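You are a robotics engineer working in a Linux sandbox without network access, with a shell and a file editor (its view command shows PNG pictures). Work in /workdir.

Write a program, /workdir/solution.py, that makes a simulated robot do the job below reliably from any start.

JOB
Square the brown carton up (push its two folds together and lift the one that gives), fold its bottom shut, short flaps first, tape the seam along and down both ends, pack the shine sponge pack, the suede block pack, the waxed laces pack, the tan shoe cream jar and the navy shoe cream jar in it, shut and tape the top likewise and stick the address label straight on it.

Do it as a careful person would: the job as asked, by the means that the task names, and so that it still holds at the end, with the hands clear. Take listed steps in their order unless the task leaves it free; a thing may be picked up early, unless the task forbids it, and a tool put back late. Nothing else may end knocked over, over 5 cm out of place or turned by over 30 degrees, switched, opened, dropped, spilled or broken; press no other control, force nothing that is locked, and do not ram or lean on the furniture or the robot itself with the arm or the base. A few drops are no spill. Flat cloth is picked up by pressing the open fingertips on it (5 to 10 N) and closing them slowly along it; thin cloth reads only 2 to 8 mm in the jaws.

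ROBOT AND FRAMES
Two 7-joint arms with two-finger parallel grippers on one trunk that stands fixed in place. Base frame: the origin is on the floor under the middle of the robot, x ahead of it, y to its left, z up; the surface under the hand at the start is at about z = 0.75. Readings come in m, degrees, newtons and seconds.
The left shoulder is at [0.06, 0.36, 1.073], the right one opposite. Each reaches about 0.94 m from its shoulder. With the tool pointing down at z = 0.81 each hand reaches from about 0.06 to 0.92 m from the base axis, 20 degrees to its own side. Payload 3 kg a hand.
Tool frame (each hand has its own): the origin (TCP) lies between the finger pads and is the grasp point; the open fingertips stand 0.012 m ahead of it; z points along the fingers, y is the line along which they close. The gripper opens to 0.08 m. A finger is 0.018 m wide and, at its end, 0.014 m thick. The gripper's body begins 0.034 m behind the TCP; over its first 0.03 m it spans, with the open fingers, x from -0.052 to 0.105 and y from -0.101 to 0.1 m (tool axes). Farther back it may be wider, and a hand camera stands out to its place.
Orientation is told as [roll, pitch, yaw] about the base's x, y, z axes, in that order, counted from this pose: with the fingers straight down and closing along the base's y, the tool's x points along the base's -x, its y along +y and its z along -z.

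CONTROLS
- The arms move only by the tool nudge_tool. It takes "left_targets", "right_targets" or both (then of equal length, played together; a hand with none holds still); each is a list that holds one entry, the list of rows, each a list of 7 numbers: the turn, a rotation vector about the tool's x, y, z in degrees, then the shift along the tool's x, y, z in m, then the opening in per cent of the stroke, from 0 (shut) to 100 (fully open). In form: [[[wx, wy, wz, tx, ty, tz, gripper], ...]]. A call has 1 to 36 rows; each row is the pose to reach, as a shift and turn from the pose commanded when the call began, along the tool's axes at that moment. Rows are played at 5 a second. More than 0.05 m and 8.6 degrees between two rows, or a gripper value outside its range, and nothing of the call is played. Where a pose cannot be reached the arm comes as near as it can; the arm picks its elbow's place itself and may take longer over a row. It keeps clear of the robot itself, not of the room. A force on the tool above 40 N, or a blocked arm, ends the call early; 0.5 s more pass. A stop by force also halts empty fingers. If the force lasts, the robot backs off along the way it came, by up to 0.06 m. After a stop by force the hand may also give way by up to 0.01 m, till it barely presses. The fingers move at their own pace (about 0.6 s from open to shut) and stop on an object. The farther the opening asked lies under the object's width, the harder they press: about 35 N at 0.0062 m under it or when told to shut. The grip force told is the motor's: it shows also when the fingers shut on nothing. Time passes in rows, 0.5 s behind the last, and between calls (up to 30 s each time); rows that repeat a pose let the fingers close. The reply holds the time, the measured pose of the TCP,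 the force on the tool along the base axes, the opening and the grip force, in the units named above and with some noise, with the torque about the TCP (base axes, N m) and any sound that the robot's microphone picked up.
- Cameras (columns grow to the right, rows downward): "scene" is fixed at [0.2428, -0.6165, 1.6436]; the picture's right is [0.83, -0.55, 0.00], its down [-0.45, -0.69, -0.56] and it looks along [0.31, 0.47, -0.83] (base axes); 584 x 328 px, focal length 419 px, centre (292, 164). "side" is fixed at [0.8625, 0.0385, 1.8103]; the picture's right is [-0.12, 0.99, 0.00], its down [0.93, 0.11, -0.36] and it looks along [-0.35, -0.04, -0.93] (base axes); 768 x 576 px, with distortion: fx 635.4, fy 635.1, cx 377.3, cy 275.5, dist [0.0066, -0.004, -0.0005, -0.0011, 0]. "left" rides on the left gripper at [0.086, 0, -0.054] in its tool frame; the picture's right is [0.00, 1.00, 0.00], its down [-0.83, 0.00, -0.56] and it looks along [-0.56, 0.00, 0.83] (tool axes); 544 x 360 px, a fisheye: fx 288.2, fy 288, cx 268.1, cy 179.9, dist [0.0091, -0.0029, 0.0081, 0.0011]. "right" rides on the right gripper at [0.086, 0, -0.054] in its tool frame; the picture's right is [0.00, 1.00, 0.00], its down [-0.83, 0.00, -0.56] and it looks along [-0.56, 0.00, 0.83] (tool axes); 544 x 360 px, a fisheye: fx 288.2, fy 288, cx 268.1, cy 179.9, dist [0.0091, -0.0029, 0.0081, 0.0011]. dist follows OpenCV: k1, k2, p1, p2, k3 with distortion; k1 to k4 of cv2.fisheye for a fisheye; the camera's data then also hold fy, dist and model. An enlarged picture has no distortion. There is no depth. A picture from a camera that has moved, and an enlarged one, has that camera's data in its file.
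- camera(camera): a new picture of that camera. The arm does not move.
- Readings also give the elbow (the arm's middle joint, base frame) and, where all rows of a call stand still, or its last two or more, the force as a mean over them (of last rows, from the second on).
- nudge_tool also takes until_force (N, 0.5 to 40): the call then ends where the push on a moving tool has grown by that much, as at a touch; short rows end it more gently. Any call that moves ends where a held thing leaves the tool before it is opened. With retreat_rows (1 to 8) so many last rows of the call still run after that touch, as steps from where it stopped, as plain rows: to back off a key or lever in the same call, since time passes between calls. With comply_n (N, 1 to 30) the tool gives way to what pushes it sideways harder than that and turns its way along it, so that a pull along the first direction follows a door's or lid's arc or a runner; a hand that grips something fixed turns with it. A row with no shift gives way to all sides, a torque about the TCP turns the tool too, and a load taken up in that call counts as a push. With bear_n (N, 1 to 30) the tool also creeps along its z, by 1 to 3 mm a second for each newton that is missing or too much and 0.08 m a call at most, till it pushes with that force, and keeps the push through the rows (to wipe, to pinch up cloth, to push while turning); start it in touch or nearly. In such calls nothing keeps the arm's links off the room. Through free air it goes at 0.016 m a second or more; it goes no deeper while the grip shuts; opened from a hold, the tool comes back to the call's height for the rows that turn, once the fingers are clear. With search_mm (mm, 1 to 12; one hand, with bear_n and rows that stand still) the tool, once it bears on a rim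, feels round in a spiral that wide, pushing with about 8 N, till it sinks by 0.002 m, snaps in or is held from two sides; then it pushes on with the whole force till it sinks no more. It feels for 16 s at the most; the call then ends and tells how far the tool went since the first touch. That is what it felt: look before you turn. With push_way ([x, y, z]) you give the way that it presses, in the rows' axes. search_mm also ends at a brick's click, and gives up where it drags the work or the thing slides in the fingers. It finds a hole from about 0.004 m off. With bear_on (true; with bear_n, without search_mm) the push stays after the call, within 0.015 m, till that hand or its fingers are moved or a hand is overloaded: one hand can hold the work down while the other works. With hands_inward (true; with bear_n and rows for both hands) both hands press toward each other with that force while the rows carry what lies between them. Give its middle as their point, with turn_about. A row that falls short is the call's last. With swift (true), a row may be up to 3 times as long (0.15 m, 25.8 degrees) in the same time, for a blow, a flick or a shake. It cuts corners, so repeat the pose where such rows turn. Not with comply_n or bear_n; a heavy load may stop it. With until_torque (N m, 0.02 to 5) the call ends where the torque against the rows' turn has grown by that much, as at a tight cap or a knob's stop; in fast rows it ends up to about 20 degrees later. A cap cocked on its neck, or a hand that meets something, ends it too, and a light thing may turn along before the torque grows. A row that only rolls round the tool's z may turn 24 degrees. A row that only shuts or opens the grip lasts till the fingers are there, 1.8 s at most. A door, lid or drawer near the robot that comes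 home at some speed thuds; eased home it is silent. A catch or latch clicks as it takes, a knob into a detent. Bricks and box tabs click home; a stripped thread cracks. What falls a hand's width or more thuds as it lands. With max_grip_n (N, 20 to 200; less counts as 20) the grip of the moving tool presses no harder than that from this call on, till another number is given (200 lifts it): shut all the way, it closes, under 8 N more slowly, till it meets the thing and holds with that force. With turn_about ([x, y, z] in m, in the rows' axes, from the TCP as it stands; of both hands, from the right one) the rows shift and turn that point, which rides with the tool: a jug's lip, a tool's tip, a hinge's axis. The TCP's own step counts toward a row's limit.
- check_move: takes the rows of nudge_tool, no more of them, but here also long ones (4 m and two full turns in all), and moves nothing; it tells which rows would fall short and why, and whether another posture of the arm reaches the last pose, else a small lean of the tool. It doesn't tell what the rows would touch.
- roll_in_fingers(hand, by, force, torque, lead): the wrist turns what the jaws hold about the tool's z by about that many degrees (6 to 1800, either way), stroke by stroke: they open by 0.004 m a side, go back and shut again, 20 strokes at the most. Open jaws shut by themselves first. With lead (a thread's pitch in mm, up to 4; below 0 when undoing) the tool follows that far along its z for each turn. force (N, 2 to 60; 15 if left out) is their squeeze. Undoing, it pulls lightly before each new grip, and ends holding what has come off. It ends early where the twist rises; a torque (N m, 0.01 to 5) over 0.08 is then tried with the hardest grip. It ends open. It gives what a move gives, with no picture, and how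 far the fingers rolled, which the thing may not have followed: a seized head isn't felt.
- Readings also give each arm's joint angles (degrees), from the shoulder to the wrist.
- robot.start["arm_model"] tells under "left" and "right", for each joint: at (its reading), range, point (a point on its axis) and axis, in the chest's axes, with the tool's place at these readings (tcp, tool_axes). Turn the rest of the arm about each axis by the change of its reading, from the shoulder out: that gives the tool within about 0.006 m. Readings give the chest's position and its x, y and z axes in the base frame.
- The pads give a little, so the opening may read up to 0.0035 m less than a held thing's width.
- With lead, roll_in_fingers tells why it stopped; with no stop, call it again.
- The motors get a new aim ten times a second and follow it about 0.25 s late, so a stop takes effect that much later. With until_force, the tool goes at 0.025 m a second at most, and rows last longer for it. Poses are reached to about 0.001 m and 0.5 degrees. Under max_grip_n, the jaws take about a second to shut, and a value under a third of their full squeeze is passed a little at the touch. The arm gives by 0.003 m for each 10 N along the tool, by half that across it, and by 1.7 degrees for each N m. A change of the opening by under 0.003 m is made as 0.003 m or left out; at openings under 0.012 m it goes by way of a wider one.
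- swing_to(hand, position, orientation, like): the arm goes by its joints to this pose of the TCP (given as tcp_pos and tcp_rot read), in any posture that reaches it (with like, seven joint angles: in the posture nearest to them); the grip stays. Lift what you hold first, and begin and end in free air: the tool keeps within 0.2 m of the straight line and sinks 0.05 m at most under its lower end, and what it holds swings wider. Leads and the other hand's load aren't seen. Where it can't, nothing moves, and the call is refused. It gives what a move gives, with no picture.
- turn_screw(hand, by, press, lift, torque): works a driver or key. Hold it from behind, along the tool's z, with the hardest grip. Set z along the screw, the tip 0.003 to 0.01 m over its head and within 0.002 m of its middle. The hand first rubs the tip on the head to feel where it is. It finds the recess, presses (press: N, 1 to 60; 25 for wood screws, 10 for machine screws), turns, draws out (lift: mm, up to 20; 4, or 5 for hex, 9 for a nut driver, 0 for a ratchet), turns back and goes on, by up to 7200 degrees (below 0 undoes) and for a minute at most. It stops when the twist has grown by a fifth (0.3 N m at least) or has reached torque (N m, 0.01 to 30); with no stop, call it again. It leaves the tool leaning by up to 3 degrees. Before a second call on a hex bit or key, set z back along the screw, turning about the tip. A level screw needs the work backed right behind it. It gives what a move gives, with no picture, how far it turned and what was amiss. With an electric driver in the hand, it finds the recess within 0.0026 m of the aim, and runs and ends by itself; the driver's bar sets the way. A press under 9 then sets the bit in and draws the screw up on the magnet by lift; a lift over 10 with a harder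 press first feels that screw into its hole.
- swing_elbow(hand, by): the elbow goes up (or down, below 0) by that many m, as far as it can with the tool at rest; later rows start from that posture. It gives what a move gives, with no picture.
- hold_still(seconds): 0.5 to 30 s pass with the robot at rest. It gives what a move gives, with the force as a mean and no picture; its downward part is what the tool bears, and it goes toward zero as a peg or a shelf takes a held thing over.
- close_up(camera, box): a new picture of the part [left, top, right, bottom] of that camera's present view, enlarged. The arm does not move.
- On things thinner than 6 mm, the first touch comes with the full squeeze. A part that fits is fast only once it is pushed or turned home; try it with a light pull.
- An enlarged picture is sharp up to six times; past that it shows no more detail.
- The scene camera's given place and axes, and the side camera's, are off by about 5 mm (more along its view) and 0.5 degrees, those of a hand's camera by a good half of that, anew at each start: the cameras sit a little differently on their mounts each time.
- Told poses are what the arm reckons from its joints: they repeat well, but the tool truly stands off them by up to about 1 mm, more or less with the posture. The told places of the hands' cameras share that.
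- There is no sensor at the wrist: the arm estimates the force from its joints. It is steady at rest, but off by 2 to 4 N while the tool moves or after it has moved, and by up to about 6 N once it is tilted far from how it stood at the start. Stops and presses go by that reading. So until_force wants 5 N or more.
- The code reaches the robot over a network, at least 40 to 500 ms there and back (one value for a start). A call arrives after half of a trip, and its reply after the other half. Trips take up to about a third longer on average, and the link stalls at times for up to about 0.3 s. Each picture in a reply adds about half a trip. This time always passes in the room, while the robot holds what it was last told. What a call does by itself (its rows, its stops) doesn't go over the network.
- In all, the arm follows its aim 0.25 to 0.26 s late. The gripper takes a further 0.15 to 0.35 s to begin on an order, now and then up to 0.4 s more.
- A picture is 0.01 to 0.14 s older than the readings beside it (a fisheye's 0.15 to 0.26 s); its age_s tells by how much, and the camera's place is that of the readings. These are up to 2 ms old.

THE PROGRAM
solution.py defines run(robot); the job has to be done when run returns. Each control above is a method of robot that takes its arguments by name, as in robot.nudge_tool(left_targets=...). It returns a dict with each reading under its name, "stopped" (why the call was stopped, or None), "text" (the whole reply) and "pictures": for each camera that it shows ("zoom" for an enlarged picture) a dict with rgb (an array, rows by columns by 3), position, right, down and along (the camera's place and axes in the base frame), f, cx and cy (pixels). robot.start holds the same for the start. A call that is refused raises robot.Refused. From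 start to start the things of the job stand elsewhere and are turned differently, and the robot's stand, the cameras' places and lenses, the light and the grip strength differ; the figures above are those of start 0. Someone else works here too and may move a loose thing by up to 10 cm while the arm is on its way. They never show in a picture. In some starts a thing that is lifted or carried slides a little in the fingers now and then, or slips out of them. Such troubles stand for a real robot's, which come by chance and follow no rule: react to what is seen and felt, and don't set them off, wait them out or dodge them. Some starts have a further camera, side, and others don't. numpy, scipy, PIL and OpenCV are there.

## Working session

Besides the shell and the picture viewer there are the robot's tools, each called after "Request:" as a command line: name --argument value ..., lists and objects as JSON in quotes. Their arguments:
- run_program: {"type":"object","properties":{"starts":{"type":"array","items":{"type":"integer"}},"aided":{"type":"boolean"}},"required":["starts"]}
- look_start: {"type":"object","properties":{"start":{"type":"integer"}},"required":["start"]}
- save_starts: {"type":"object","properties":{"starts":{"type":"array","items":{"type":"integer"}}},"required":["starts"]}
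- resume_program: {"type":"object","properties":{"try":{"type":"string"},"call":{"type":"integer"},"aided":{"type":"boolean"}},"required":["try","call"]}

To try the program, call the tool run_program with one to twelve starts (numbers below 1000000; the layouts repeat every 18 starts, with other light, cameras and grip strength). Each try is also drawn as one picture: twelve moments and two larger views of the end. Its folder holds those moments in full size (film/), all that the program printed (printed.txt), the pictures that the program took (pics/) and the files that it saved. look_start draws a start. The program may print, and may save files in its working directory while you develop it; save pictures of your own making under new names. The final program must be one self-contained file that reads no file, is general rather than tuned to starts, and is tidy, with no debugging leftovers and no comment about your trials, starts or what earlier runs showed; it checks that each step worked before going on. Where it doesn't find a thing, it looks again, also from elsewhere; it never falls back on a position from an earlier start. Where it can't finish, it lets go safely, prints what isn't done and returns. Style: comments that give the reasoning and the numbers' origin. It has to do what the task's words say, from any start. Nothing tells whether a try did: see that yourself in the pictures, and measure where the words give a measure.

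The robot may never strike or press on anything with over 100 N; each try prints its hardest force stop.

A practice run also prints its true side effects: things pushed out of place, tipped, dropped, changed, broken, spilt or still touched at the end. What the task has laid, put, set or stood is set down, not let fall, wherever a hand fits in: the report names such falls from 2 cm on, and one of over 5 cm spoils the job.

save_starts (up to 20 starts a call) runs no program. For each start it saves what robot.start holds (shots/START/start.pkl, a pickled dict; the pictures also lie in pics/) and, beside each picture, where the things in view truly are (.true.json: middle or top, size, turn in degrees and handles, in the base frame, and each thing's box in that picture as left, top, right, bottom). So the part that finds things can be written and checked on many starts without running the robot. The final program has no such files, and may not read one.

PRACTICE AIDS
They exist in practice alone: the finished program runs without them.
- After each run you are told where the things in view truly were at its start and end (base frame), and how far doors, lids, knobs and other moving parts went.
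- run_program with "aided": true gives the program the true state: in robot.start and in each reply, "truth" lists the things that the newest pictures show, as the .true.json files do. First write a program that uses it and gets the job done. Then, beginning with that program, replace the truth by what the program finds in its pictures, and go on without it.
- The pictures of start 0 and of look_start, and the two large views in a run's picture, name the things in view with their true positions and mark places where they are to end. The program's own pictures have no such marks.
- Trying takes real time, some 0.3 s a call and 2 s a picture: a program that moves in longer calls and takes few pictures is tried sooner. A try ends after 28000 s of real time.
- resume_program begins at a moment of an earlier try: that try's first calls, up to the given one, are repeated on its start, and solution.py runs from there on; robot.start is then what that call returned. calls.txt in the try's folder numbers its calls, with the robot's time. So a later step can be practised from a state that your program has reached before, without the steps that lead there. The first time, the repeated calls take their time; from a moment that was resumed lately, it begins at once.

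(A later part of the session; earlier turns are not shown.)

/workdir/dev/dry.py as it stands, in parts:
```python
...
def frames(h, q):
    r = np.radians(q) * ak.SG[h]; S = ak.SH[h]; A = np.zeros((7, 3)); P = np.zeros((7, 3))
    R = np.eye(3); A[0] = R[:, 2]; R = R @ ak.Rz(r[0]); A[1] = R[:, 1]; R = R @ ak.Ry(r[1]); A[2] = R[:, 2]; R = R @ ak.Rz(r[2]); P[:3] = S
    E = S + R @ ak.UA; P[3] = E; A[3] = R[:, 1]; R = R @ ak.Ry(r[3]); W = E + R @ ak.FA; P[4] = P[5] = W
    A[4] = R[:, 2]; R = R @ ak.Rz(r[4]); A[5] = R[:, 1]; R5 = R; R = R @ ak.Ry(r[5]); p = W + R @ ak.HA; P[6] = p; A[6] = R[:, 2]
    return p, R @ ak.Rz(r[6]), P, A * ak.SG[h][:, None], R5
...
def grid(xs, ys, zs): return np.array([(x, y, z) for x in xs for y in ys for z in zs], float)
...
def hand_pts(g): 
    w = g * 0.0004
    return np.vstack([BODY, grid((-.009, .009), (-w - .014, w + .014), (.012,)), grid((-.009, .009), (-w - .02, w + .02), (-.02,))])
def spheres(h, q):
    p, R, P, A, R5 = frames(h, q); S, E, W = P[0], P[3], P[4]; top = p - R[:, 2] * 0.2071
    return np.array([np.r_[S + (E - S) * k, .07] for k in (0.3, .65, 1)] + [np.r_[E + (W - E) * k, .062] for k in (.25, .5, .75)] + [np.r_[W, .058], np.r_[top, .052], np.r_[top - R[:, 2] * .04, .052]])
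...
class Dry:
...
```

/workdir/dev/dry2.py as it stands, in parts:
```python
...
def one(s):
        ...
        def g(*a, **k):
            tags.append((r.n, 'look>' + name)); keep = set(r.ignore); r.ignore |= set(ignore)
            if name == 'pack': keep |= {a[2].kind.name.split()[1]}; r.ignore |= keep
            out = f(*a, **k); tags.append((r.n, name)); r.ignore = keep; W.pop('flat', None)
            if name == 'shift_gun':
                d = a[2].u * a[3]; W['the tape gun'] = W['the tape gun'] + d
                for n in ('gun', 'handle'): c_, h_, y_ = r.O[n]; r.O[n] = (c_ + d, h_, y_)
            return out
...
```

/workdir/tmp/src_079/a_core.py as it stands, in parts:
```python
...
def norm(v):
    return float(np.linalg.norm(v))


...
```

```bash
cd /workdir; cat > tmp/dryroll.py <<'EOF'
import sys; sys.path.insert(0,'/workdir/dev')
import dry, numpy as np, math
from dry import *
orig=Dry.check; best={}
def check(s,moved):
    orig(s,moved)
    if 'gun' in s.ignore: return
    c,_,a=s.O['gun']; f=np.array([math.cos(math.radians(a)),math.sin(math.radians(a)),0]); e=np.array([-f[1],f[0],0])
    hub=c-0.16*f-0.018*e+0.13*f+0.027*e
    h='right'; p,R=frames(h,s.q[h])[:2]
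    local=np.vstack([hand_pts(s.g[h]), grid((-.032,.032),np.linspace(-.1,.1,21),(-.045,-.06,-.08,-.1)), grid((-.052,),np.linspace(-.03,.03,4),(-.04,-.06,-.077))])
    P=p+local@R.T; sp=spheres(h,s.q[h])
    def d(P): 
        r=np.linalg.norm((P-hub)[:,:2],axis=1)-0.057; z=P[:,2]-0.815
        return np.hypot(np.maximum(r,0),np.maximum(z,0))+np.minimum(np.maximum(r,z),0)
    dd=d(P); i=dd.argmin(); ds=d(sp[:,:3])-sp[:,3]
    if min(dd[i],ds.min())<0.02:
        k=s.n
        if k not in best or min(dd[i],ds.min())<best[k][0]: best[k]=(min(dd[i],ds.min()), local[i].round(3).tolist() if dd[i]<ds.min() else 'sphere%d'%ds.argmin(), (P[i]-hub)[:2].round(3).tolist(), round(P[i][2],3))
Dry.check=check
import dry2
for L in map(int,sys.argv[1].split(',')):
    best.clear(); dry2.one(L); print(L,[(k,round(v[0],4),*v[1:]) for k,v in sorted(best.items(),key=lambda kv:kv[1][0])[:4]],flush=True)
EOF
(python3 tmp/dryroll.py 0,4,5 > tmp/f1.txt & python3 tmp/dryroll.py 10,13,2 > tmp/f2.txt; wait); cat tmp/f1.txt tmp/f2.txt | sed 's/np.float64//g'
```

```text
0 [(184, (0.0031), [-0.052, 0.03, -0.04], [-0.009, 0.056], (0.818)), (177, (0.0051), [0.106, -0.02, -0.048], [-0.019, 0.004], (0.82)), (178, (0.0051), [0.106, -0.02, -0.048], [-0.019, 0.008], (0.82)), (183, (0.0098), [-0.052, 0.03, -0.06], [-0.009, 0.057], (0.825))]
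4 [(177, (0.0051), [0.106, 0.02, -0.048], [-0.035, 0.029], (0.82)), (178, (0.0051), [0.106, 0.02, -0.048], [-0.035, 0.032], (0.82)), (184, (0.013), [-0.052, 0.01, -0.06], [-0.005, 0.062], (0.827)), (179, (0.015), [0.106, -0.02, -0.048], [0.005, 0.048], (0.83))]
5 [(183, (0.001), [-0.052, 0.03, -0.04], [-0.0, 0.057], (0.816)), (184, (0.0031), [-0.052, -0.01, -0.04], [-0.04, 0.038], (0.818)), (177, (0.0051), [0.106, 0.02, -0.048], [-0.05, -0.014], (0.82)), (178, (0.0051), [0.106, 0.02, -0.048], [-0.05, -0.01], (0.82))]
10 [(177, (0.0051), [0.106, -0.02, -0.048], [-0.051, 0.011], (0.82)), (178, (0.0051), [0.106, -0.02, -0.048], [-0.051, 0.015], (0.82)), (184, (0.0123), [-0.052, 0.03, -0.06], [-0.041, 0.044], (0.827)), (44, (0.0141), [0.032, -0.1, -0.045], [-0.07, 0.011], (0.816))]
13 [(44, (0.0135), [0.032, -0.1, -0.045], [-0.07, 0.006], (0.816)), (50, (0.0138), [0.032, -0.1, -0.045], [-0.07, 0.006], (0.818)), (45, (0.0138), [0.032, -0.1, -0.045], [-0.07, 0.01], (0.817)), (46, (0.0158), [0.032, -0.1, -0.045], [-0.07, 0.02], (0.817))]
2 [(44, (0.0148), [0.032, -0.1, -0.045], [-0.072, 0.005], (0.816)), (45, (0.0151), [0.032, -0.1, -0.045], [-0.071, 0.009], (0.817)), (50, (0.0151), [0.032, -0.1, -0.045], [-0.072, 0.005], (0.818)), (46, (0.0168), [0.032, -0.1, -0.045], [-0.071, 0.018], (0.817))]
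```

Request:
run_program --starts '[170,171,172,173,174,175,176,177,178,179,180,184]'

```text
start 170: the program ran to its end; ended at 1026 s after 439 calls; force stops 0; side effects: none; picture: runs/080_start170/film.png
truly, at the start (base frame, m): brown carton middle [0.684, 0.01, 0.752], turned -94.0 degrees; shine sponge pack middle [0.65, 0.243, 0.777], turned -100.0 degrees; brown carton inside top [0.639, 0.013, 0.838], turned -94.0 degrees; suede block pack middle [0.658, 0.348, 0.772], turned -4.0 degrees; waxed laces pack middle [0.541, 0.213, 0.77], turned -7.0 degrees; tan shoe cream jar middle [0.54, 0.373, 0.779], turned -97.0 degrees; navy shoe cream jar middle [0.53, 0.293, 0.779], turned -97.0 degrees; address label middle [0.579, -0.512, 0.834], turned -91.0 degrees; brown carton back wall middle [0.671, -0.159, 0.762], turned to 178.0 degrees (shut 90.0, open 0.0); brown carton back top flap middle [0.765, -0.166, 0.762], turned to 0.0 degrees (shut 90.0, open 0.0); brown carton back bottom flap middle [0.578, -0.152, 0.762], turned to 0.0 degrees (shut 90.0, open 0.0); brown carton left wall middle [0.687, 0.045, 0.759], turned to 2.0 degrees (shut 90.0, open 0.0); brown carton front top flap middle [0.777, 0.003, 0.752], turned to 0.0 degrees (shut 90.0, open 0.0); brown carton front bottom flap middle [0.59, 0.017, 0.752], turned to 0.0 degrees (shut 90.0, open 0.0); order board middle [0.598, 0.29, 0.754], turned -97.0 degrees; brown carton left top flap middle [0.776, 0.038, 0.759], turned to 0.0 degrees (shut 90.0, open 0.0)
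truly, at the end (base frame, m): brown carton middle [0.635, 0.025, 0.802], turned -40.0 degrees; shine sponge pack middle [0.601, -0.021, 0.771], turned 50.0 degrees; brown carton inside top [0.58, -0.042, 0.758], turned -40.0 degrees; suede block pack middle [0.602, -0.02, 0.802], turned 50.0 degrees; waxed laces pack middle [0.601, -0.021, 0.826], turned -130.0 degrees; tan shoe cream jar middle [0.551, -0.08, 0.773], turned -160.0 degrees; navy shoe cream jar middle [0.551, -0.079, 0.813], turned -160.0 degrees; address label middle [0.558, -0.077, 0.855], turned -131.0 degrees; label feeder middle [0.605, -0.512, 0.796], turned -91.0 degrees; red tape gun middle [0.658, -0.328, 0.788], turned -1.0 degrees; tape gun board middle [0.655, -0.441, 0.754], turned -91.0 degrees; order board middle [0.598, 0.29, 0.754], turned -97.0 degrees; brown carton right top flap middle [0.641, -0.094, 0.849], turned to 90.0 degrees (shut 90.0, open 0.0); brown carton back top flap middle [0.554, -0.077, 0.853], turned to 90.2 degrees (shut 90.0, open 0.0); white-bristled dauber middle [0.813, 0.44, 0.764], turned 5.0 degrees; black polish dauber middle [0.812, 0.38, 0.764], turned 10.0 degrees
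truly, parts that move: brown carton back wall turns from 90 (shut) to 0 (open) degrees: 178 at the start, 45 to 178 on the way, 90.9 at the end; brown carton back top flap turns from 90 (shut) to 0 (open) degrees: 0 at the start, -84.7 to 90.3 on the way, 90.2 at the end; brown carton back bottom flap turns from 90 (shut) to 0 (open) degrees: 0 at the start, -3.3 to 90.3 on the way, 90 at the end; brown carton left wall turns from 90 (shut) to 0 (open) degrees: 2 at the start, 2 to 135 on the way, 89.1 at the end; brown carton front top flap turns from 90 (shut) to 0 (open) degrees: 0 at the start, 0 to 90.3 on the way, 90.2 at the end; brown carton front bottom flap turns from 90 (shut) to 0 (open) degrees: 0 at the start, 0 to 90.3 on the way, 90 at the end; brown carton left top flap turns from 90 (shut) to 0 (open) degrees: 0 at the start, -0.8 to 147.9 on the way, 90 at the end; brown carton left bottom flap turns from 90 (shut) to 0 (open) degrees: 0 at the start, -0.2 to 149 on the way, 89.7 at the end

start 171: the program ran to its end; ended at 1009 s after 439 calls; force stops 0; side effects: none; picture: runs/080_start171/film.png
truly, at the start (base frame, m): brown carton middle [0.632, 0.055, 0.752], turned -88.0 degrees; shine sponge pack middle [0.66, 0.271, 0.777], turned -96.0 degrees; brown carton inside top [0.587, 0.053, 0.838], turned -88.0 degrees; suede block pack middle [0.661, 0.376, 0.772], turned 0.0 degrees; waxed laces pack middle [0.552, 0.235, 0.77], turned -3.0 degrees; tan shoe cream jar middle [0.541, 0.393, 0.779], turned -93.0 degrees; navy shoe cream jar middle [0.537, 0.314, 0.779], turned -93.0 degrees; address label middle [0.611, -0.455, 0.834], turned -92.0 degrees; brown carton back wall middle [0.639, -0.115, 0.762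], turned to 178.0 degrees (shut 90.0, open 0.0); brown carton back top flap middle [0.733, -0.111, 0.762], turned to 0.0 degrees (shut 90.0, open 0.0); brown carton back bottom flap middle [0.545, -0.119, 0.762], turned to 0.0 degrees (shut 90.0, open 0.0); red tape gun middle [0.689, -0.3, 0.788], turned -2.0 degrees; brown carton front top flap middle [0.725, 0.059, 0.752], turned to 0.0 degrees (shut 90.0, open 0.0); brown carton left wall middle [0.63, 0.09, 0.759], turned to 2.0 degrees (shut 90.0, open 0.0); brown carton front bottom flap middle [0.538, 0.051, 0.752], turned to 0.0 degrees (shut 90.0, open 0.0); brown carton left top flap middle [0.72, 0.094, 0.759], turned to 0.0 degrees (shut 90.0, open 0.0)
truly, at the end (base frame, m): brown carton middle [0.632, 0.044, 0.802], turned -40.0 degrees; shine sponge pack middle [0.598, 0.001, 0.771], turned 50.0 degrees; brown carton inside top [0.576, -0.023, 0.758], turned -40.0 degrees; suede block pack middle [0.597, 0.001, 0.802], turned 51.0 degrees; waxed laces pack middle [0.597, 0.001, 0.826], turned -130.0 degrees; tan shoe cream jar middle [0.547, -0.06, 0.773], turned -156.0 degrees; navy shoe cream jar middle [0.546, -0.06, 0.813], turned -156.0 degrees; address label middle [0.56, -0.06, 0.855], turned -130.0 degrees; label feeder middle [0.637, -0.455, 0.796], turned -92.0 degrees; order board middle [0.605, 0.315, 0.754], turned -93.0 degrees; tape gun board middle [0.688, -0.385, 0.754], turned -92.0 degrees; red tape gun middle [0.692, -0.272, 0.788], turned -2.0 degrees; black polish dauber middle [0.812, 0.43, 0.764], turned 10.0 degrees; white-bristled dauber middle [0.813, 0.49, 0.764], turned 5.0 degrees; beige rag middle [0.642, -0.669, 0.767], its own corners [[0.653, -0.675, 0.753],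 [0.725, -0.716, 0.753], [0.575, -0.771, 0.757], [0.57, -0.629, 0.753]], 38% lying open
truly, parts that move: brown carton back wall turns from 90 (shut) to 0 (open) degrees: 178 at the start, 45 to 178 on the way, 90.6 at the end; brown carton back top flap turns from 90 (shut) to 0 (open) degrees: 0 at the start, -85.5 to 90.3 on the way, 90.2 at the end; brown carton back bottom flap turns from 90 (shut) to 0 (open) degrees: 0 at the start, -3.4 to 90.3 on the way, 90 at the end; brown carton front top flap turns from 90 (shut) to 0 (open) degrees: 0 at the start, 0 to 90.3 on the way, 90.2 at the end; brown carton left wall turns from 90 (shut) to 0 (open) degrees: 2 at the start, 2 to 135 on the way, 89.4 at the end; brown carton front bottom flap turns from 90 (shut) to 0 (open) degrees: 0 at the start, 0 to 90.3 on the way, 90 at the end; brown carton left top flap turns from 90 (shut) to 0 (open) degrees: 0 at the start, 0 to 149.5 on the way, 90 at the end; brown carton left bottom flap turns from 90 (shut) to 0 (open) degrees: 0 at the start, -0.2 to 150.4 on the way, 89.7 at the end

start 172: the program ran to its end; ended at 1088 s after 476 calls; force stops 0; side effects: none; picture: runs/080_start172/film.png
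truly, at the start (base frame, m): brown carton middle [0.578, 0.055, 0.752], turned -90.0 degrees; shine sponge pack middle [0.612, 0.28, 0.777], turned -93.0 degrees; brown carton inside top [0.533, 0.055, 0.838], turned -90.0 degrees; suede block pack middle [0.607, 0.385, 0.772], turned 3.0 degrees; waxed laces pack middle [0.507, 0.237, 0.77], turned 0.0 degrees; tan shoe cream jar middle [0.487, 0.395, 0.779], turned -90.0 degrees; navy shoe cream jar middle [0.487, 0.315, 0.779], turned -90.0 degrees; address label middle [0.54, -0.477, 0.834], turned -90.0 degrees; brown carton back top flap middle [0.672, -0.115, 0.762], turned to 0.0 degrees (shut 90.0, open 0.0); brown carton back wall middle [0.578, -0.115, 0.762], turned to 178.0 degrees (shut 90.0, open 0.0); order board middle [0.555, 0.32, 0.754], turned -90.0 degrees; red tape gun middle [0.613, -0.32, 0.788], turned 0.0 degrees; brown carton back bottom flap middle [0.484, -0.115, 0.762], turned to 0.0 degrees (shut 90.0, open 0.0); canvas white lid middle [0.75, 0.31, 0.764], turned -105.0 degrees; black polish dauber middle [0.762, 0.43, 0.764], turned 10.0 degrees; brown carton front top flap middle [0.672, 0.055, 0.752], turned to 0.0 degrees (shut 90.0, open 0.0)
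truly, at the end (base frame, m): brown carton middle [0.632, 0.026, 0.802], turned -39.0 degrees; shine sponge pack middle [0.598, -0.018, 0.771], turned 51.0 degrees; brown carton inside top [0.577, -0.041, 0.758], turned -39.0 degrees; suede block pack middle [0.598, -0.018, 0.802], turned 51.0 degrees; waxed laces pack middle [0.598, -0.018, 0.826], turned -129.0 degrees; tan shoe cream jar middle [0.548, -0.08, 0.773], turned -152.0 degrees; navy shoe cream jar middle [0.548, -0.079, 0.813], turned -152.0 degrees; address label middle [0.556, -0.077, 0.855], turned -130.0 degrees; label feeder middle [0.566, -0.477, 0.796], turned -90.0 degrees; red tape gun middle [0.616, -0.292, 0.788], turned 0.0 degrees; tape gun board middle [0.615, -0.405, 0.754], turned -90.0 degrees; order board middle [0.555, 0.32, 0.754], turned -90.0 degrees; black polish dauber middle [0.762, 0.43, 0.764], turned 10.0 degrees; white-bristled dauber middle [0.763, 0.49, 0.764], turned 5.0 degrees; canvas white lid middle [0.75, 0.31, 0.764], turned -105.0 degrees; canvas white tin middle [0.75, 0.31, 0.758], turned -105.0 degrees
truly, parts that move: brown carton back top flap turns from 90 (shut) to 0 (open) degrees: 0 at the start, -84.8 to 90.3 on the way, 90.2 at the end; brown carton back wall turns from 90 (shut) to 0 (open) degrees: 178 at the start, 45 to 178 on the way, 90.6 at the end; brown carton back bottom flap turns from 90 (shut) to 0 (open) degrees: 0 at the start, -3.3 to 90.3 on the way, 90 at the end; brown carton front top flap turns from 90 (shut) to 0 (open) degrees: 0 at the start, 0 to 90.3 on the way, 90.2 at the end; brown carton left bottom flap turns from 90 (shut) to 0 (open) degrees: 0 at the start, -0.2 to 149 on the way, 89.7 at the end; brown carton left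 wall turns from 90 (shut) to 0 (open) degrees: 2 at the start, 2 to 135 on the way, 89.4 at the end; brown carton front bottom flap turns from 90 (shut) to 0 (open) degrees: 0 at the start, 0 to 90.3 on the way, 90 at the end; brown carton left top flap turns from 90 (shut) to 0 (open) degrees: 0 at the start, -0.4 to 149.7 on the way, 90 at the end

start 173: the program ran to its end; ended at 954 s after 440 calls; force stops 0; side effects: none; picture: runs/080_start173/film.png
truly, at the start (base frame, m): brown carton middle [0.683, 0.116, 0.752], turned -84.0 degrees; shine sponge pack middle [0.698, 0.342, 0.777], turned -92.0 degrees; brown carton inside top [0.639, 0.111, 0.838], turned -84.0 degrees; suede block pack middle [0.69, 0.447, 0.772], turned 4.0 degrees; waxed laces pack middle [0.594, 0.297, 0.77], turned 1.0 degrees; tan shoe cream jar middle [0.57, 0.454, 0.779], turned -89.0 degrees; navy shoe cream jar middle [0.572, 0.374, 0.779], turned -89.0 degrees; address label middle [0.671, -0.406, 0.834], turned -91.0 degrees; brown carton back bottom flap middle [0.607, -0.063, 0.762], turned to 0.0 degrees (shut 90.0, open 0.0); order board middle [0.639, 0.381, 0.754], turned -89.0 degrees; brown carton front bottom flap middle [0.59, 0.106, 0.752], turned to 0.0 degrees (shut 90.0, open 0.0); brown carton back wall middle [0.7, -0.053, 0.762], turned to 178.0 degrees (shut 90.0, open 0.0); brown carton left bottom flap middle [0.59, 0.142, 0.759], turned to 0.0 degrees (shut 90.0, open 0.0); brown carton left wall middle [0.679, 0.151, 0.759], turned to 2.0 degrees (shut 90.0, open 0.0); brown carton back top flap middle [0.794, -0.044, 0.762], turned to 0.0 degrees (shut 90.0, open 0.0); red tape gun middle [0.748, -0.251, 0.788],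 turned -1.0 degrees
truly, at the end (base frame, m): brown carton middle [0.653, 0.086, 0.802], turned -40.0 degrees; shine sponge pack middle [0.618, 0.043, 0.771], turned 50.0 degrees; brown carton inside top [0.597, 0.02, 0.758], turned -40.0 degrees; suede block pack middle [0.618, 0.042, 0.802], turned 50.0 degrees; waxed laces pack middle [0.619, 0.043, 0.826], turned -130.0 degrees; tan shoe cream jar middle [0.567, -0.018, 0.773], turned -151.0 degrees; navy shoe cream jar middle [0.568, -0.017, 0.813], turned -152.0 degrees; address label middle [0.579, -0.017, 0.855], turned -130.0 degrees; label feeder middle [0.697, -0.407, 0.796], turned -91.0 degrees; order board middle [0.639, 0.381, 0.754], turned -89.0 degrees; tape gun board middle [0.748, -0.336, 0.754], turned -91.0 degrees; beige rag middle [0.692, -0.619, 0.767], its own corners [[0.703, -0.625, 0.753], [0.775, -0.666, 0.753], [0.625, -0.721, 0.757], [0.62, -0.579, 0.753]], 38% lying open; brown carton left top flap middle [0.538, 0.07, 0.849], turned to 90.0 degrees (shut 90.0, open 0.0)
truly, parts that move: brown carton back bottom flap turns from 90 (shut) to 0 (open) degrees: 0 at the start, -3.3 to 90.3 on the way, 90 at the end; brown carton front bottom flap turns from 90 (shut) to 0 (open) degrees: 0 at the start, 0 to 90.3 on the way, 90 at the end; brown carton back wall turns from 90 (shut) to 0 (open) degrees: 178 at the start, 45 to 178 on the way, 90.8 at the end; brown carton left bottom flap turns from 90 (shut) to 0 (open) degrees: 0 at the start, -0.2 to 150.5 on the way, 89.7 at the end; brown carton left wall turns from 90 (shut) to 0 (open) degrees: 2 at the start, 2 to 135 on the way, 89.2 at the end; brown carton back top flap turns from 90 (shut) to 0 (open) degrees: 0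 at the start, -85.2 to 90.3 on the way, 90.2 at the end; brown carton left top flap turns from 90 (shut) to 0 (open) degrees: 0 at the start, -0.6 to 149.7 on the way, 90 at the end; brown carton front top flap turns from 90 (shut) to 0 (open) degrees: 0 at the start, 0 to 90.3 on the way, 90.3 at the end

start 174: the program ran to its end; ended at 940 s after 439 calls; force stops 0; side effects: none; picture: runs/080_start174/film.png
truly, at the start (base frame, m): brown carton middle [0.761, 0.0, 0.752], turned -88.0 degrees; shine sponge pack middle [0.763, 0.236, 0.777], turned -93.0 degrees; brown carton inside top [0.717, -0.002, 0.838], turned -88.0 degrees; suede block pack middle [0.758, 0.341, 0.772], turned 3.0 degrees; waxed laces pack middle [0.658, 0.194, 0.77], turned 0.0 degrees; tan shoe cream jar middle [0.638, 0.352, 0.779], turned -90.0 degrees; navy shoe cream jar middle [0.638, 0.272, 0.779], turned -90.0 degrees; address label middle [0.681, -0.508, 0.834], turned -92.0 degrees; brown carton back bottom flap middle [0.675, -0.174, 0.762], turned to 0.0 degrees (shut 90.0, open 0.0); order board middle [0.705, 0.276, 0.754], turned -90.0 degrees; brown carton back wall middle [0.769, -0.17, 0.762], turned to 178.0 degrees (shut 90.0, open 0.0); red tape gun middle [0.759, -0.353, 0.788], turned -2.0 degrees; brown carton back top flap middle [0.862, -0.166, 0.762], turned to 0.0 degrees (shut 90.0, open 0.0); brown carton front bottom flap middle [0.668, -0.004, 0.752], turned to 0.0 degrees (shut 90.0, open 0.0); brown carton left bottom flap middle [0.67, 0.031, 0.759], turned to 0.0 degrees (shut 90.0, open 0.0); brown carton left wall middle [0.76, 0.035, 0.759], turned to 2.0 degrees (shut 90.0, open 0.0)
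truly, at the end (base frame, m): brown carton middle [0.703, 0.026, 0.802], turned -40.0 degrees; shine sponge pack middle [0.67, -0.018, 0.771], turned 50.0 degrees; brown carton inside top [0.647, -0.041, 0.758], turned -40.0 degrees; suede block pack middle [0.669, -0.019, 0.802], turned 50.0 degrees; waxed laces pack middle [0.67, -0.018, 0.826], turned -130.0 degrees; tan shoe cream jar middle [0.619, -0.08, 0.773], turned -152.0 degrees; navy shoe cream jar middle [0.618, -0.08, 0.813], turned -153.0 degrees; address label middle [0.632, -0.076, 0.855], turned -130.0 degrees; label feeder middle [0.707, -0.508, 0.796], turned -92.0 degrees; red tape gun middle [0.76, -0.327, 0.788], turned -1.0 degrees; tape gun board middle [0.758, -0.438, 0.754], turned -92.0 degrees; order board middle [0.705, 0.276, 0.754], turned -90.0 degrees; brown carton back top flap middle [0.622, -0.076, 0.853], turned to 90.2 degrees (shut 90.0, open 0.0)
truly, parts that move: brown carton back bottom flap turns from 90 (shut) to 0 (open) degrees: 0 at the start, -3.3 to 90.3 on the way, 90 at the end; brown carton back wall turns from 90 (shut) to 0 (open) degrees: 178 at the start, 45 to 178 on the way, 91.1 at the end; brown carton back top flap turns from 90 (shut) to 0 (open) degrees: 0 at the start, -84.8 to 90.3 on the way, 90.2 at the end; brown carton front bottom flap turns from 90 (shut) to 0 (open) degrees: 0 at the start, 0 to 90.3 on the way, 90 at the end; brown carton left bottom flap turns from 90 (shut) to 0 (open) degrees: 0 at the start, -0.1 to 148.7 on the way, 89.7 at the end; brown carton left wall turns from 90 (shut) to 0 (open) degrees: 2 at the start, 2 to 135 on the way, 88.9 at the end; brown carton left top flap turns from 90 (shut) to 0 (open) degrees: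 0 at the start, -0.9 to 147.5 on the way, 90 at the end; brown carton front top flap turns from 90 (shut) to 0 (open) degrees: 0 at the start, 0 to 90.3 on the way, 90.2 at the end

start 175: the program ran to its end; ended at 1109 s after 473 calls; force stops 0; side effects: none; picture: runs/080_start175/film.png
truly, at the start (base frame, m): brown carton middle [0.659, 0.02, 0.752], turned -97.0 degrees; shine sponge pack middle [0.661, 0.24, 0.777], turned -94.0 degrees; brown carton inside top [0.615, 0.025, 0.838], turned -97.0 degrees; suede block pack middle [0.658, 0.345, 0.772], turned 2.0 degrees; waxed laces pack middle [0.555, 0.199, 0.77], turned -1.0 degrees; tan shoe cream jar middle [0.538, 0.358, 0.779], turned -91.0 degrees; navy shoe cream jar middle [0.537, 0.278, 0.779], turned -91.0 degrees; address label middle [0.636, -0.517, 0.834], turned -85.0 degrees; brown carton back wall middle [0.638, -0.149, 0.762], turned to 178.0 degrees (shut 90.0, open 0.0); brown carton back bottom flap middle [0.545, -0.137, 0.762], turned to 0.0 degrees (shut 90.0, open 0.0); order board middle [0.604, 0.281, 0.754], turned -91.0 degrees; brown carton back top flap middle [0.731, -0.161, 0.762], turned to 0.0 degrees (shut 90.0, open 0.0); brown carton front bottom flap middle [0.566, 0.031, 0.752], turned to 0.0 degrees (shut 90.0, open 0.0); brown carton left wall middle [0.664, 0.055, 0.759], turned to 2.0 degrees (shut 90.0, open 0.0); brown carton left bottom flap middle [0.574, 0.066, 0.759], turned to 0.0 degrees (shut 90.0, open 0.0); brown carton front top flap middle [0.752, 0.008, 0.752], turned to 0.0 degrees (shut 90.0, open 0.0)
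truly, at the end (base frame, m): brown carton middle [0.634, 0.027, 0.802], turned -40.0 degrees; shine sponge pack middle [0.599, -0.017, 0.771], turned 51.0 degrees; suede block pack middle [0.602, -0.016, 0.802], turned -130.0 degrees; waxed laces pack middle [0.602, -0.016, 0.826], turned -130.0 degrees; tan shoe cream jar middle [0.55, -0.077, 0.773], turned -154.0 degrees; navy shoe cream jar middle [0.55, -0.076, 0.813], turned -153.0 degrees; address label middle [0.558, -0.075, 0.855], turned -131.0 degrees; label feeder middle [0.662, -0.515, 0.796], turned -85.0 degrees; red tape gun middle [0.697, -0.327, 0.788], turned 5.0 degrees; order board middle [0.604, 0.281, 0.754], turned -91.0 degrees; tape gun board middle [0.705, -0.439, 0.754], turned -85.0 degrees; white-bristled dauber middle [0.813, 0.44, 0.764], turned 5.0 degrees; brown carton right top flap middle [0.639, -0.091, 0.849], turned to 90.6 degrees (shut 90.0, open 0.0); black polish dauber middle [0.812, 0.38, 0.764], turned 10.0 degrees; brown carton back top flap middle [0.551, -0.074, 0.853], turned to 90.2 degrees (shut 90.0, open 0.0)
truly, parts that move: brown carton back wall turns from 90 (shut) to 0 (open) degrees: 178 at the start, 45 to 178 on the way, 90.6 at the end; brown carton back bottom flap turns from 90 (shut) to 0 (open) degrees: 0 at the start, -3.4 to 90.3 on the way, 90 at the end; brown carton back top flap turns from 90 (shut) to 0 (open) degrees: 0 at the start, -84.8 to 90.4 on the way, 90.2 at the end; brown carton front bottom flap turns from 90 (shut) to 0 (open) degrees: 0 at the start, 0 to 90.3 on the way, 90 at the end; brown carton left wall turns from 90 (shut) to 0 (open) degrees: 2 at the start, 2 to 135 on the way, 89.4 at the end; brown carton left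 bottom flap turns from 90 (shut) to 0 (open) degrees: 0 at the start, 0 to 149.8 on the way, 89.7 at the end; brown carton front top flap turns from 90 (shut) to 0 (open) degrees: 0 at the start, 0 to 90.4 on the way, 90.3 at the end; brown carton left top flap turns from 90 (shut) to 0 (open) degrees: 0 at the start, -0.2 to 149.6 on the way, 90.1 at the end

start 176: the program ran to its end; ended at 967 s after 454 calls; force stops 0; side effects: none; picture: runs/080_start176/film.png
truly, at the start (base frame, m): brown carton middle [0.738, 0.008, 0.752], turned -96.0 degrees; shine sponge pack middle [0.755, 0.224, 0.777], turned -94.0 degrees; brown carton inside top [0.694, 0.013, 0.838], turned -96.0 degrees; suede block pack middle [0.752, 0.329, 0.772], turned 2.0 degrees; waxed laces pack middle [0.65, 0.183, 0.77], turned -1.0 degrees; tan shoe cream jar middle [0.632, 0.341, 0.779], turned -91.0 degrees; navy shoe cream jar middle [0.631, 0.261, 0.779], turned -91.0 degrees; address label middle [0.683, -0.507, 0.834], turned -91.0 degrees; brown carton back bottom flap middle [0.627, -0.15, 0.762], turned to 0.0 degrees (shut 90.0, open 0.0); brown carton back wall middle [0.72, -0.161, 0.762], turned to 178.0 degrees (shut 90.0, open 0.0); brown carton right bottom flap middle [0.627, -0.186, 0.755], turned to -0.0 degrees (shut 90.0, open 0.0); order board middle [0.698, 0.265, 0.754], turned -91.0 degrees; brown carton back top flap middle [0.813, -0.171, 0.762], turned to 0.0 degrees (shut 90.0, open 0.0); red tape gun middle [0.758, -0.35, 0.788], turned -1.0 degrees; brown carton front bottom flap middle [0.645, 0.018, 0.752], turned to 0.0 degrees (shut 90.0, open 0.0); brown carton left bottom flap middle [0.653, 0.053, 0.759], turned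 to 0.0 degrees (shut 90.0, open 0.0)
truly, at the end (base frame, m): brown carton middle [0.7, 0.024, 0.802], turned -41.0 degrees; shine sponge pack middle [0.666, -0.02, 0.771], turned 50.0 degrees; brown carton inside top [0.643, -0.042, 0.758], turned -41.0 degrees; suede block pack middle [0.667, -0.021, 0.802], turned 49.0 degrees; waxed laces pack middle [0.666, -0.02, 0.826], turned -130.0 degrees; tan shoe cream jar middle [0.615, -0.08, 0.773], turned -154.0 degrees; navy shoe cream jar middle [0.615, -0.08, 0.813], turned -154.0 degrees; address label middle [0.626, -0.081, 0.855], turned -131.0 degrees; label feeder middle [0.709, -0.507, 0.796], turned -91.0 degrees; red tape gun middle [0.762, -0.322, 0.788], turned -1.0 degrees; tape gun board middle [0.758, -0.435, 0.754], turned -91.0 degrees; order board middle [0.698, 0.265, 0.754], turned -91.0 degrees; brown carton back top flap middle [0.619, -0.078, 0.853], turned to 90.2 degrees (shut 90.0, open 0.0)
truly, parts that move: brown carton back bottom flap turns from 90 (shut) to 0 (open) degrees: 0 at the start, -3.3 to 90.3 on the way, 90 at the end; brown carton back wall turns from 90 (shut) to 0 (open) degrees: 178 at the start, 45 to 178 on the way, 91.8 at the end; brown carton right bottom flap turns from 90 (shut) to 0 (open) degrees: -0 at the start, -0.1 to 150.7 on the way, 89.7 at the end; brown carton back top flap turns from 90 (shut) to 0 (open) degrees: 0 at the start, -85.2 to 90.3 on the way, 90.2 at the end; brown carton front bottom flap turns from 90 (shut) to 0 (open) degrees: 0 at the start, 0 to 90.3 on the way, 90 at the end; brown carton left bottom flap turns from 90 (shut) to 0 (open) degrees: 0 at the start, 0 to 147.5 on the way, 89.7 at the end; brown carton left wall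 turns from 90 (shut) to 0 (open) degrees: 2 at the start, 2 to 135 on the way, 88.2 at the end; brown carton left top flap turns from 90 (shut) to 0 (open) degrees: 0 at the start, -0.5 to 148.4 on the way, 90 at the end

start 177: the program ran to its end; ended at 960 s after 457 calls; force stops 0; side effects: none; picture: runs/080_start177/film.png
truly, at the start (base frame, m): brown carton middle [0.668, 0.012, 0.752], turned -102.0 degrees; shine sponge pack middle [0.664, 0.245, 0.777], turned -93.0 degrees; brown carton inside top [0.625, 0.022, 0.838], turned -102.0 degrees; suede block pack middle [0.658, 0.35, 0.772], turned 3.0 degrees; waxed laces pack middle [0.559, 0.201, 0.77], turned 0.0 degrees; tan shoe cream jar middle [0.538, 0.359, 0.779], turned -90.0 degrees; navy shoe cream jar middle [0.539, 0.279, 0.779], turned -90.0 degrees; address label middle [0.585, -0.507, 0.834], turned -92.0 degrees; brown carton back wall middle [0.633, -0.154, 0.762], turned to 178.0 degrees (shut 90.0, open 0.0); brown carton back top flap middle [0.725, -0.173, 0.762], turned to 0.0 degrees (shut 90.0, open 0.0); brown carton right wall middle [0.625, -0.188, 0.755], turned to 2.0 degrees (shut 90.0, open 0.0); red tape gun middle [0.663, -0.352, 0.788], turned -2.0 degrees; order board middle [0.606, 0.284, 0.754], turned -90.0 degrees; brown carton back bottom flap middle [0.541, -0.134, 0.762], turned to 0.0 degrees (shut 90.0, open 0.0); brown carton right bottom flap middle [0.538, -0.169, 0.755], turned to -0.0 degrees (shut 90.0, open 0.0); brown carton front top flap middle [0.76, -0.007, 0.752], turned to 0.0 degrees (shut 90.0, open 0.0)
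truly, at the end (base frame, m): brown carton middle [0.634, 0.028, 0.802], turned -39.0 degrees; shine sponge pack middle [0.601, -0.017, 0.771], turned 51.0 degrees; brown carton inside top [0.579, -0.039, 0.758], turned -39.0 degrees; suede block pack middle [0.601, -0.016, 0.802], turned 51.0 degrees; waxed laces pack middle [0.6, -0.016, 0.826], turned 51.0 degrees; tan shoe cream jar middle [0.552, -0.075, 0.773], turned -152.0 degrees; navy shoe cream jar middle [0.551, -0.076, 0.813], turned -152.0 degrees; address label middle [0.562, -0.076, 0.855], turned -130.0 degrees; label feeder middle [0.611, -0.508, 0.796], turned -92.0 degrees; red tape gun middle [0.667, -0.326, 0.788], turned -2.0 degrees; tape gun board middle [0.662, -0.437, 0.754], turned -92.0 degrees; order board middle [0.606, 0.284, 0.754], turned -90.0 degrees; white-bristled dauber middle [0.813, 0.44, 0.764], turned 5.0 degrees; brown carton right top flap middle [0.64, -0.09, 0.849], turned to 90.0 degrees (shut 90.0, open 0.0); black polish dauber middle [0.812, 0.38, 0.764], turned 10.0 degrees; brown carton back top flap middle [0.552, -0.074, 0.853], turned to 90.2 degrees (shut 90.0, open 0.0)
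truly, parts that move: brown carton back wall turns from 90 (shut) to 0 (open) degrees: 178 at the start, 45 to 178 on the way, 90.7 at the end; brown carton back top flap turns from 90 (shut) to 0 (open) degrees: 0 at the start, -84.7 to 90.3 on the way, 90.2 at the end; brown carton right wall turns from 90 (shut) to 0 (open) degrees: 2 at the start, 2 to 135 on the way, 89.3 at the end; brown carton back bottom flap turns from 90 (shut) to 0 (open) degrees: 0 at the start, -3.4 to 90.3 on the way, 90 at the end; brown carton right bottom flap turns from 90 (shut) to 0 (open) degrees: -0 at the start, -0.3 to 147.1 on the way, 89.7 at the end; brown carton front top flap turns from 90 (shut) to 0 (open) degrees: 0 at the start, 0 to 90.3 on the way, 90.2 at the end; brown carton left bottom flap turns from 90 (shut) to 0 (open) degrees: 0 at the start, -0.1 to 149.4 on the way, 89.7 at the end; brown carton front bottom flap turns from 90 (shut) to 0 (open) degrees: 0 at the start, 0 to 90.3 on the way, 90 at the end

start 178: the program ran to its end; ended at 439 s after 196 calls; force stops 0; side effects: none; picture: runs/080_start178/film.png
truly, at the start (base frame, m): brown carton middle [0.678, -0.051, 0.752], turned -93.0 degrees; shine sponge pack middle [0.762, 0.186, 0.777], turned -89.0 degrees; brown carton inside top [0.633, -0.048, 0.838], turned -93.0 degrees; suede block pack middle [0.749, 0.29, 0.772], turned 7.0 degrees; waxed laces pack middle [0.66, 0.135, 0.77], turned 4.0 degrees; tan shoe cream jar middle [0.629, 0.291, 0.779], turned -86.0 degrees; navy shoe cream jar middle [0.635, 0.211, 0.779], turned -86.0 degrees; address label middle [0.724, -0.565, 0.834], turned -93.0 degrees; brown carton back bottom flap middle [0.574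, -0.215, 0.762], turned to 0.0 degrees (shut 90.0, open 0.0); brown carton back wall middle [0.668, -0.221, 0.762], turned to 178.0 degrees (shut 90.0, open 0.0); order board middle [0.702, 0.221, 0.754], turned -86.0 degrees; brown carton left bottom flap middle [0.59, -0.011, 0.759], turned to 0.0 degrees (shut 90.0, open 0.0); brown carton front bottom flap middle [0.584, -0.046, 0.752], turned to 0.0 degrees (shut 90.0, open 0.0); brown carton back top flap middle [0.762, -0.226, 0.762], turned to 0.0 degrees (shut 90.0, open 0.0); brown carton left wall middle [0.68, -0.016, 0.759], turned to 2.0 degrees (shut 90.0, open 0.0); brown carton front top flap middle [0.771, -0.056, 0.752], turned to 0.0 degrees (shut 90.0, open 0.0)
truly, at the end (base frame, m): brown carton middle [0.599, -0.107, 0.886], turned -38.0 degrees; shine sponge pack middle [0.762, 0.186, 0.777], turned -89.0 degrees; brown carton inside top [0.652, -0.039, 0.931], turned -38.0 degrees; suede block pack middle [0.749, 0.29, 0.772], turned 7.0 degrees; waxed laces pack middle [0.66, 0.135, 0.77], turned 4.0 degrees; tan shoe cream jar middle [0.629, 0.291, 0.779], turned -86.0 degrees; navy shoe cream jar middle [0.635, 0.211, 0.779], turned -86.0 degrees; address label middle [0.724, -0.565, 0.834], turned -93.0 degrees; brown carton front bottom flap middle [0.618, -0.082, 0.967], turned to 46.7 degrees (shut 90.0, open 0.0); label feeder middle [0.75, -0.566, 0.796], turned -93.0 degrees; brown carton right bottom flap middle [0.717, -0.088, 0.933], turned to 89.9 degrees (shut 90.0, open 0.0); brown carton right wall middle [0.751, -0.115, 0.886], turned to 88.3 degrees (shut 90.0, open 0.0)
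truly, parts that move: brown carton back bottom flap turns from 90 (shut) to 0 (open) degrees: 0 at the start, -3 to 86.6 on the way, 49 at the end; brown carton back wall turns from 90 (shut) to 0 (open) degrees: 178 at the start, 45 to 178 on the way, 91.7 at the end; brown carton left bottom flap turns from 90 (shut) to 0 (open) degrees: 0 at the start, -0.6 to 148.6 on the way, 88.6 at the end; brown carton front bottom flap turns from 90 (shut) to 0 (open) degrees: 0 at the start, 0 to 83.3 on the way, 46.7 at the end; brown carton back top flap turns from 90 (shut) to 0 (open) degrees: 0 at the start, -0.1 to 1 on the way, 0.5 at the end; brown carton left wall turns from 90 (shut) to 0 (open) degrees: 2 at the start, 2 to 135 on the way, 88.3 at the end; brown carton front top flap turns from 90 (shut) to 0 (open) degrees: 0 at the start, 0 to 1.6 on the way, 1.3 at the end; brown carton left top flap turns from 90 (shut) to 0 (open) degrees: 0 at the start, -0.3 to 0.3 on the way, -0.3 at the end
Stopped, as the tape gun was not found. Not done: tape its bottom, turn it over, pack the goods, fold its top shut, tape its top, stick the label on.

start 179: the program ran to its end; ended at 996 s after 457 calls; force stops 0; side effects: none; picture: runs/080_start179/film.png
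truly, at the start (base frame, m): brown carton middle [0.601, 0.006, 0.752], turned -97.0 degrees; shine sponge pack middle [0.605, 0.24, 0.777], turned -93.0 degrees; brown carton inside top [0.557, 0.011, 0.838], turned -97.0 degrees; suede block pack middle [0.6, 0.345, 0.772], turned 3.0 degrees; waxed laces pack middle [0.5, 0.197, 0.77], turned 0.0 degrees; tan shoe cream jar middle [0.48, 0.355, 0.779], turned -90.0 degrees; navy shoe cream jar middle [0.48, 0.275, 0.779], turned -90.0 degrees; address label middle [0.601, -0.52, 0.834], turned -89.0 degrees; order board middle [0.548, 0.28, 0.754], turned -90.0 degrees; brown carton back wall middle [0.581, -0.163, 0.762], turned to 178.0 degrees (shut 90.0, open 0.0); brown carton back top flap middle [0.675, -0.174, 0.762], turned to 0.0 degrees (shut 90.0, open 0.0); brown carton right wall middle [0.577, -0.198, 0.755], turned to 2.0 degrees (shut 90.0, open 0.0); brown carton right top flap middle [0.667, -0.208, 0.755], turned to -0.0 degrees (shut 90.0, open 0.0); brown carton back bottom flap middle [0.488, -0.152, 0.762], turned to 0.0 degrees (shut 90.0, open 0.0); brown carton right bottom flap middle [0.488, -0.188, 0.755], turned to -0.0 degrees (shut 90.0, open 0.0); red tape gun middle [0.672, -0.362, 0.788], turned 1.0 degrees
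truly, at the end (base frame, m): brown carton middle [0.631, 0.03, 0.802], turned -40.0 degrees; shine sponge pack middle [0.597, -0.015, 0.771], turned 50.0 degrees; brown carton inside top [0.576, -0.037, 0.758], turned -40.0 degrees; suede block pack middle [0.598, -0.015, 0.802], turned 50.0 degrees; waxed laces pack middle [0.598, -0.014, 0.826], turned -130.0 degrees; navy shoe cream jar middle [0.547, -0.075, 0.813], turned -155.0 degrees; address label middle [0.562, -0.078, 0.855], turned -130.0 degrees; label feeder middle [0.627, -0.519, 0.796], turned -89.0 degrees; red tape gun middle [0.675, -0.334, 0.788], turned 1.0 degrees; tape gun board middle [0.675, -0.447, 0.754], turned -89.0 degrees; order board middle [0.548, 0.28, 0.754], turned -90.0 degrees; white-bristled dauber middle [0.763, 0.44, 0.764], turned 5.0 degrees; black polish dauber middle [0.762, 0.38, 0.764], turned 10.0 degrees; brown carton right top flap middle [0.637, -0.089, 0.849], turned to 90.0 degrees (shut 90.0, open 0.0); brown carton back top flap middle [0.55, -0.072, 0.853], turned to 90.2 degrees (shut 90.0, open 0.0); canvas white lid middle [0.75, 0.26, 0.764], turned -105.0 degrees
truly, parts that move: brown carton back wall turns from 90 (shut) to 0 (open) degrees: 178 at the start, 45 to 178 on the way, 90.8 at the end; brown carton back top flap turns from 90 (shut) to 0 (open) degrees: 0 at the start, -85.1 to 90.3 on the way, 90.2 at the end; brown carton right wall turns from 90 (shut) to 0 (open) degrees: 2 at the start, 2 to 135 on the way, 89.2 at the end; brown carton right top flap turns from 90 (shut) to 0 (open) degrees: -0 at the start, -0.5 to 151 on the way, 90 at the end; brown carton back bottom flap turns from 90 (shut) to 0 (open) degrees: 0 at the start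, -3.4 to 90.3 on the way, 90 at the end; brown carton right bottom flap turns from 90 (shut) to 0 (open) degrees: -0 at the start, -0.3 to 148.4 on the way, 89.7 at the end; brown carton left bottom flap turns from 90 (shut) to 0 (open) degrees: 0 at the start, -0.2 to 150.4 on the way, 89.7 at the end; brown carton left wall turns from 90 (shut) to 0 (open) degrees: 2 at the start, 2 to 135 on the way, 89.2 at the end

start 180: the program ran to its end; ended at 1004 s after 454 calls; force stops 0; side effects: none; picture: runs/080_start180/film.png
truly, at the start (base frame, m): brown carton middle [0.531, 0.048, 0.752], turned -90.0 degrees; shine sponge pack middle [0.551, 0.28, 0.777], turned -97.0 degrees; brown carton inside top [0.487, 0.048, 0.838], turned -90.0 degrees; suede block pack middle [0.553, 0.385, 0.772], turned -1.0 degrees; waxed laces pack middle [0.443, 0.245, 0.77], turned -4.0 degrees; tan shoe cream jar middle [0.434, 0.404, 0.779], turned -94.0 degrees; navy shoe cream jar middle [0.428, 0.324, 0.779], turned -94.0 degrees; address label middle [0.522, -0.466, 0.834], turned -86.0 degrees; order board middle [0.496, 0.324, 0.754], turned -94.0 degrees; brown carton back wall middle [0.532, -0.122, 0.762], turned to 178.0 degrees (shut 90.0, open 0.0); brown carton back bottom flap middle [0.438, -0.122, 0.762], turned to 0.0 degrees (shut 90.0, open 0.0); brown carton back top flap middle [0.626, -0.121, 0.762], turned to 0.0 degrees (shut 90.0, open 0.0); red tape gun middle [0.585, -0.304, 0.788], turned 4.0 degrees; brown carton front bottom flap middle [0.438, 0.048, 0.752], turned to 0.0 degrees (shut 90.0, open 0.0); brown carton left wall middle [0.531, 0.083, 0.759], turned to 2.0 degrees (shut 90.0, open 0.0); brown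 carton front top flap middle [0.625, 0.049, 0.752], turned to 0.0 degrees (shut 90.0, open 0.0)
truly, at the end (base frame, m): brown carton middle [0.634, 0.034, 0.802], turned -39.0 degrees; shine sponge pack middle [0.6, -0.012, 0.771], turned 50.0 degrees; suede block pack middle [0.601, -0.01, 0.802], turned 51.0 degrees; waxed laces pack middle [0.6, -0.011, 0.826], turned -130.0 degrees; tan shoe cream jar middle [0.549, -0.073, 0.773], turned -157.0 degrees; navy shoe cream jar middle [0.549, -0.072, 0.813], turned -157.0 degrees; address label middle [0.558, -0.069, 0.855], turned -130.0 degrees; label feeder middle [0.548, -0.464, 0.796], turned -86.0 degrees; red tape gun middle [0.586, -0.276, 0.788], turned 4.0 degrees; tape gun board middle [0.592, -0.389, 0.754], turned -86.0 degrees; order board middle [0.496, 0.324, 0.754], turned -94.0 degrees; black polish dauber middle [0.712, 0.43, 0.764], turned 10.0 degrees; white-bristled dauber middle [0.713, 0.49, 0.764], turned 5.0 degrees; canvas white lid middle [0.7, 0.31, 0.764], turned -105.0 degrees; canvas white tin middle [0.7, 0.31, 0.758], turned -105.0 degrees; black-bristled shoe brush middle [0.681, -0.631, 0.768], turned -108.0 degrees
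truly, parts that move: brown carton back wall turns from 90 (shut) to 0 (open) degrees: 178 at the start, 45 to 178 on the way, 90.6 at the end; brown carton back bottom flap turns from 90 (shut) to 0 (open) degrees: 0 at the start, -3.3 to 90.3 on the way, 90 at the end; brown carton back top flap turns from 90 (shut) to 0 (open) degrees: 0 at the start, -85 to 90.3 on the way, 90.2 at the end; brown carton front bottom flap turns from 90 (shut) to 0 (open) degrees: 0 at the start, 0 to 90.3 on the way, 90 at the end; brown carton left wall turns from 90 (shut) to 0 (open) degrees: 2 at the start, 2 to 135 on the way, 89.4 at the end; brown carton front top flap turns from 90 (shut) to 0 (open) degrees: 0 at the start, 0 to 90.3 on the way, 90.2 at the end; brown carton left bottom flap turns from 90 (shut) to 0 (open) degrees: 0 at the start, -0.4 to 148.6 on the way, 89.7 at the end; brown carton left top flap turns from 90 (shut) to 0 (open) degrees: 0 at the start, -0.5 to 150.9 on the way, 90 at the end

start 184: the program ran to its end; ended at 971 s after 455 calls; force stops 0; side effects: none; picture: runs/080_start184/film.png
truly, at the start (base frame, m): brown carton middle [0.486, 0.07, 0.752], turned -67.0 degrees; shine sponge pack middle [0.565, 0.33, 0.777], turned -93.0 degrees; brown carton inside top [0.445, 0.052, 0.838], turned -67.0 degrees; suede block pack middle [0.56, 0.435, 0.772], turned 3.0 degrees; waxed laces pack middle [0.46, 0.287, 0.77], turned 0.0 degrees; tan shoe cream jar middle [0.44, 0.445, 0.779], turned -90.0 degrees; navy shoe cream jar middle [0.44, 0.365, 0.779], turned -90.0 degrees; address label middle [0.505, -0.476, 0.834], turned -84.0 degrees; brown carton back top flap middle [0.638, -0.051, 0.762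], turned to 0.0 degrees (shut 90.0, open 0.0); order board middle [0.508, 0.37, 0.754], turned -90.0 degrees; carton leaflet middle [0.899, -0.051, 0.883], turned -84.0 degrees; brown carton back wall middle [0.552, -0.087, 0.762], turned to 178.0 degrees (shut 90.0, open 0.0); black polish dauber middle [0.712, 0.43, 0.764], turned 10.0 degrees; canvas white lid middle [0.7, 0.31, 0.764], turned -105.0 degrees; white-bristled dauber middle [0.713, 0.49, 0.764], turned 5.0 degrees; canvas white tin middle [0.7, 0.31, 0.758], turned -105.0 degrees
truly, at the end (base frame, m): brown carton middle [0.631, 0.023, 0.802], turned -40.0 degrees; shine sponge pack middle [0.596, -0.021, 0.771], turned 50.0 degrees; suede block pack middle [0.596, -0.02, 0.802], turned 50.0 degrees; waxed laces pack middle [0.596, -0.019, 0.826], turned -131.0 degrees; tan shoe cream jar middle [0.546, -0.079, 0.773], turned -152.0 degrees; navy shoe cream jar middle [0.546, -0.078, 0.813], turned -153.0 degrees; address label middle [0.556, -0.082, 0.855], turned -130.0 degrees; label feeder middle [0.531, -0.473, 0.796], turned -84.0 degrees; red tape gun middle [0.562, -0.285, 0.788], turned 5.0 degrees; tape gun board middle [0.572, -0.397, 0.754], turned -84.0 degrees; order board middle [0.508, 0.37, 0.754], turned -90.0 degrees; black polish dauber middle [0.712, 0.43, 0.764], turned 10.0 degrees; white-bristled dauber middle [0.713, 0.49, 0.764], turned 5.0 degrees; canvas white lid middle [0.7, 0.31, 0.764], turned -105.0 degrees; canvas white tin middle [0.7, 0.31, 0.758], turned -105.0 degrees; brown carton right top flap middle [0.635, -0.095, 0.849], turned to 90.0 degrees (shut 90.0, open 0.0)
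truly, parts that move: brown carton back top flap turns from 90 (shut) to 0 (open) degrees: 0 at the start, -85.8 to 90.3 on the way, 90.2 at the end; brown carton back wall turns from 90 (shut) to 0 (open) degrees: 178 at the start, 45 to 178 on the way, 90.8 at the end; brown carton left top flap turns from 90 (shut) to 0 (open) degrees: 0 at the start, -0.8 to 147.9 on the way, 90 at the end; brown carton left wall turns from 90 (shut) to 0 (open) degrees: 2 at the start, 2 to 135 on the way, 89.2 at the end; brown carton front top flap turns from 90 (shut) to 0 (open) degrees: 0 at the start, 0 to 90.3 on the way, 90.2 at the end; brown carton left bottom flap turns from 90 (shut) to 0 (open) degrees: 0 at the start, -0.6 to 149.5 on the way, 89.7 at the end; brown carton back bottom flap turns from 90 (shut) to 0 (open) degrees: 0 at the start, -3.3 to 90.3 on the way, 90 at the end; brown carton right bottom flap turns from 90 (shut) to 0 (open) degrees: -0 at the start, -0.4 to 149.5 on the way, 89.8 at the end
```

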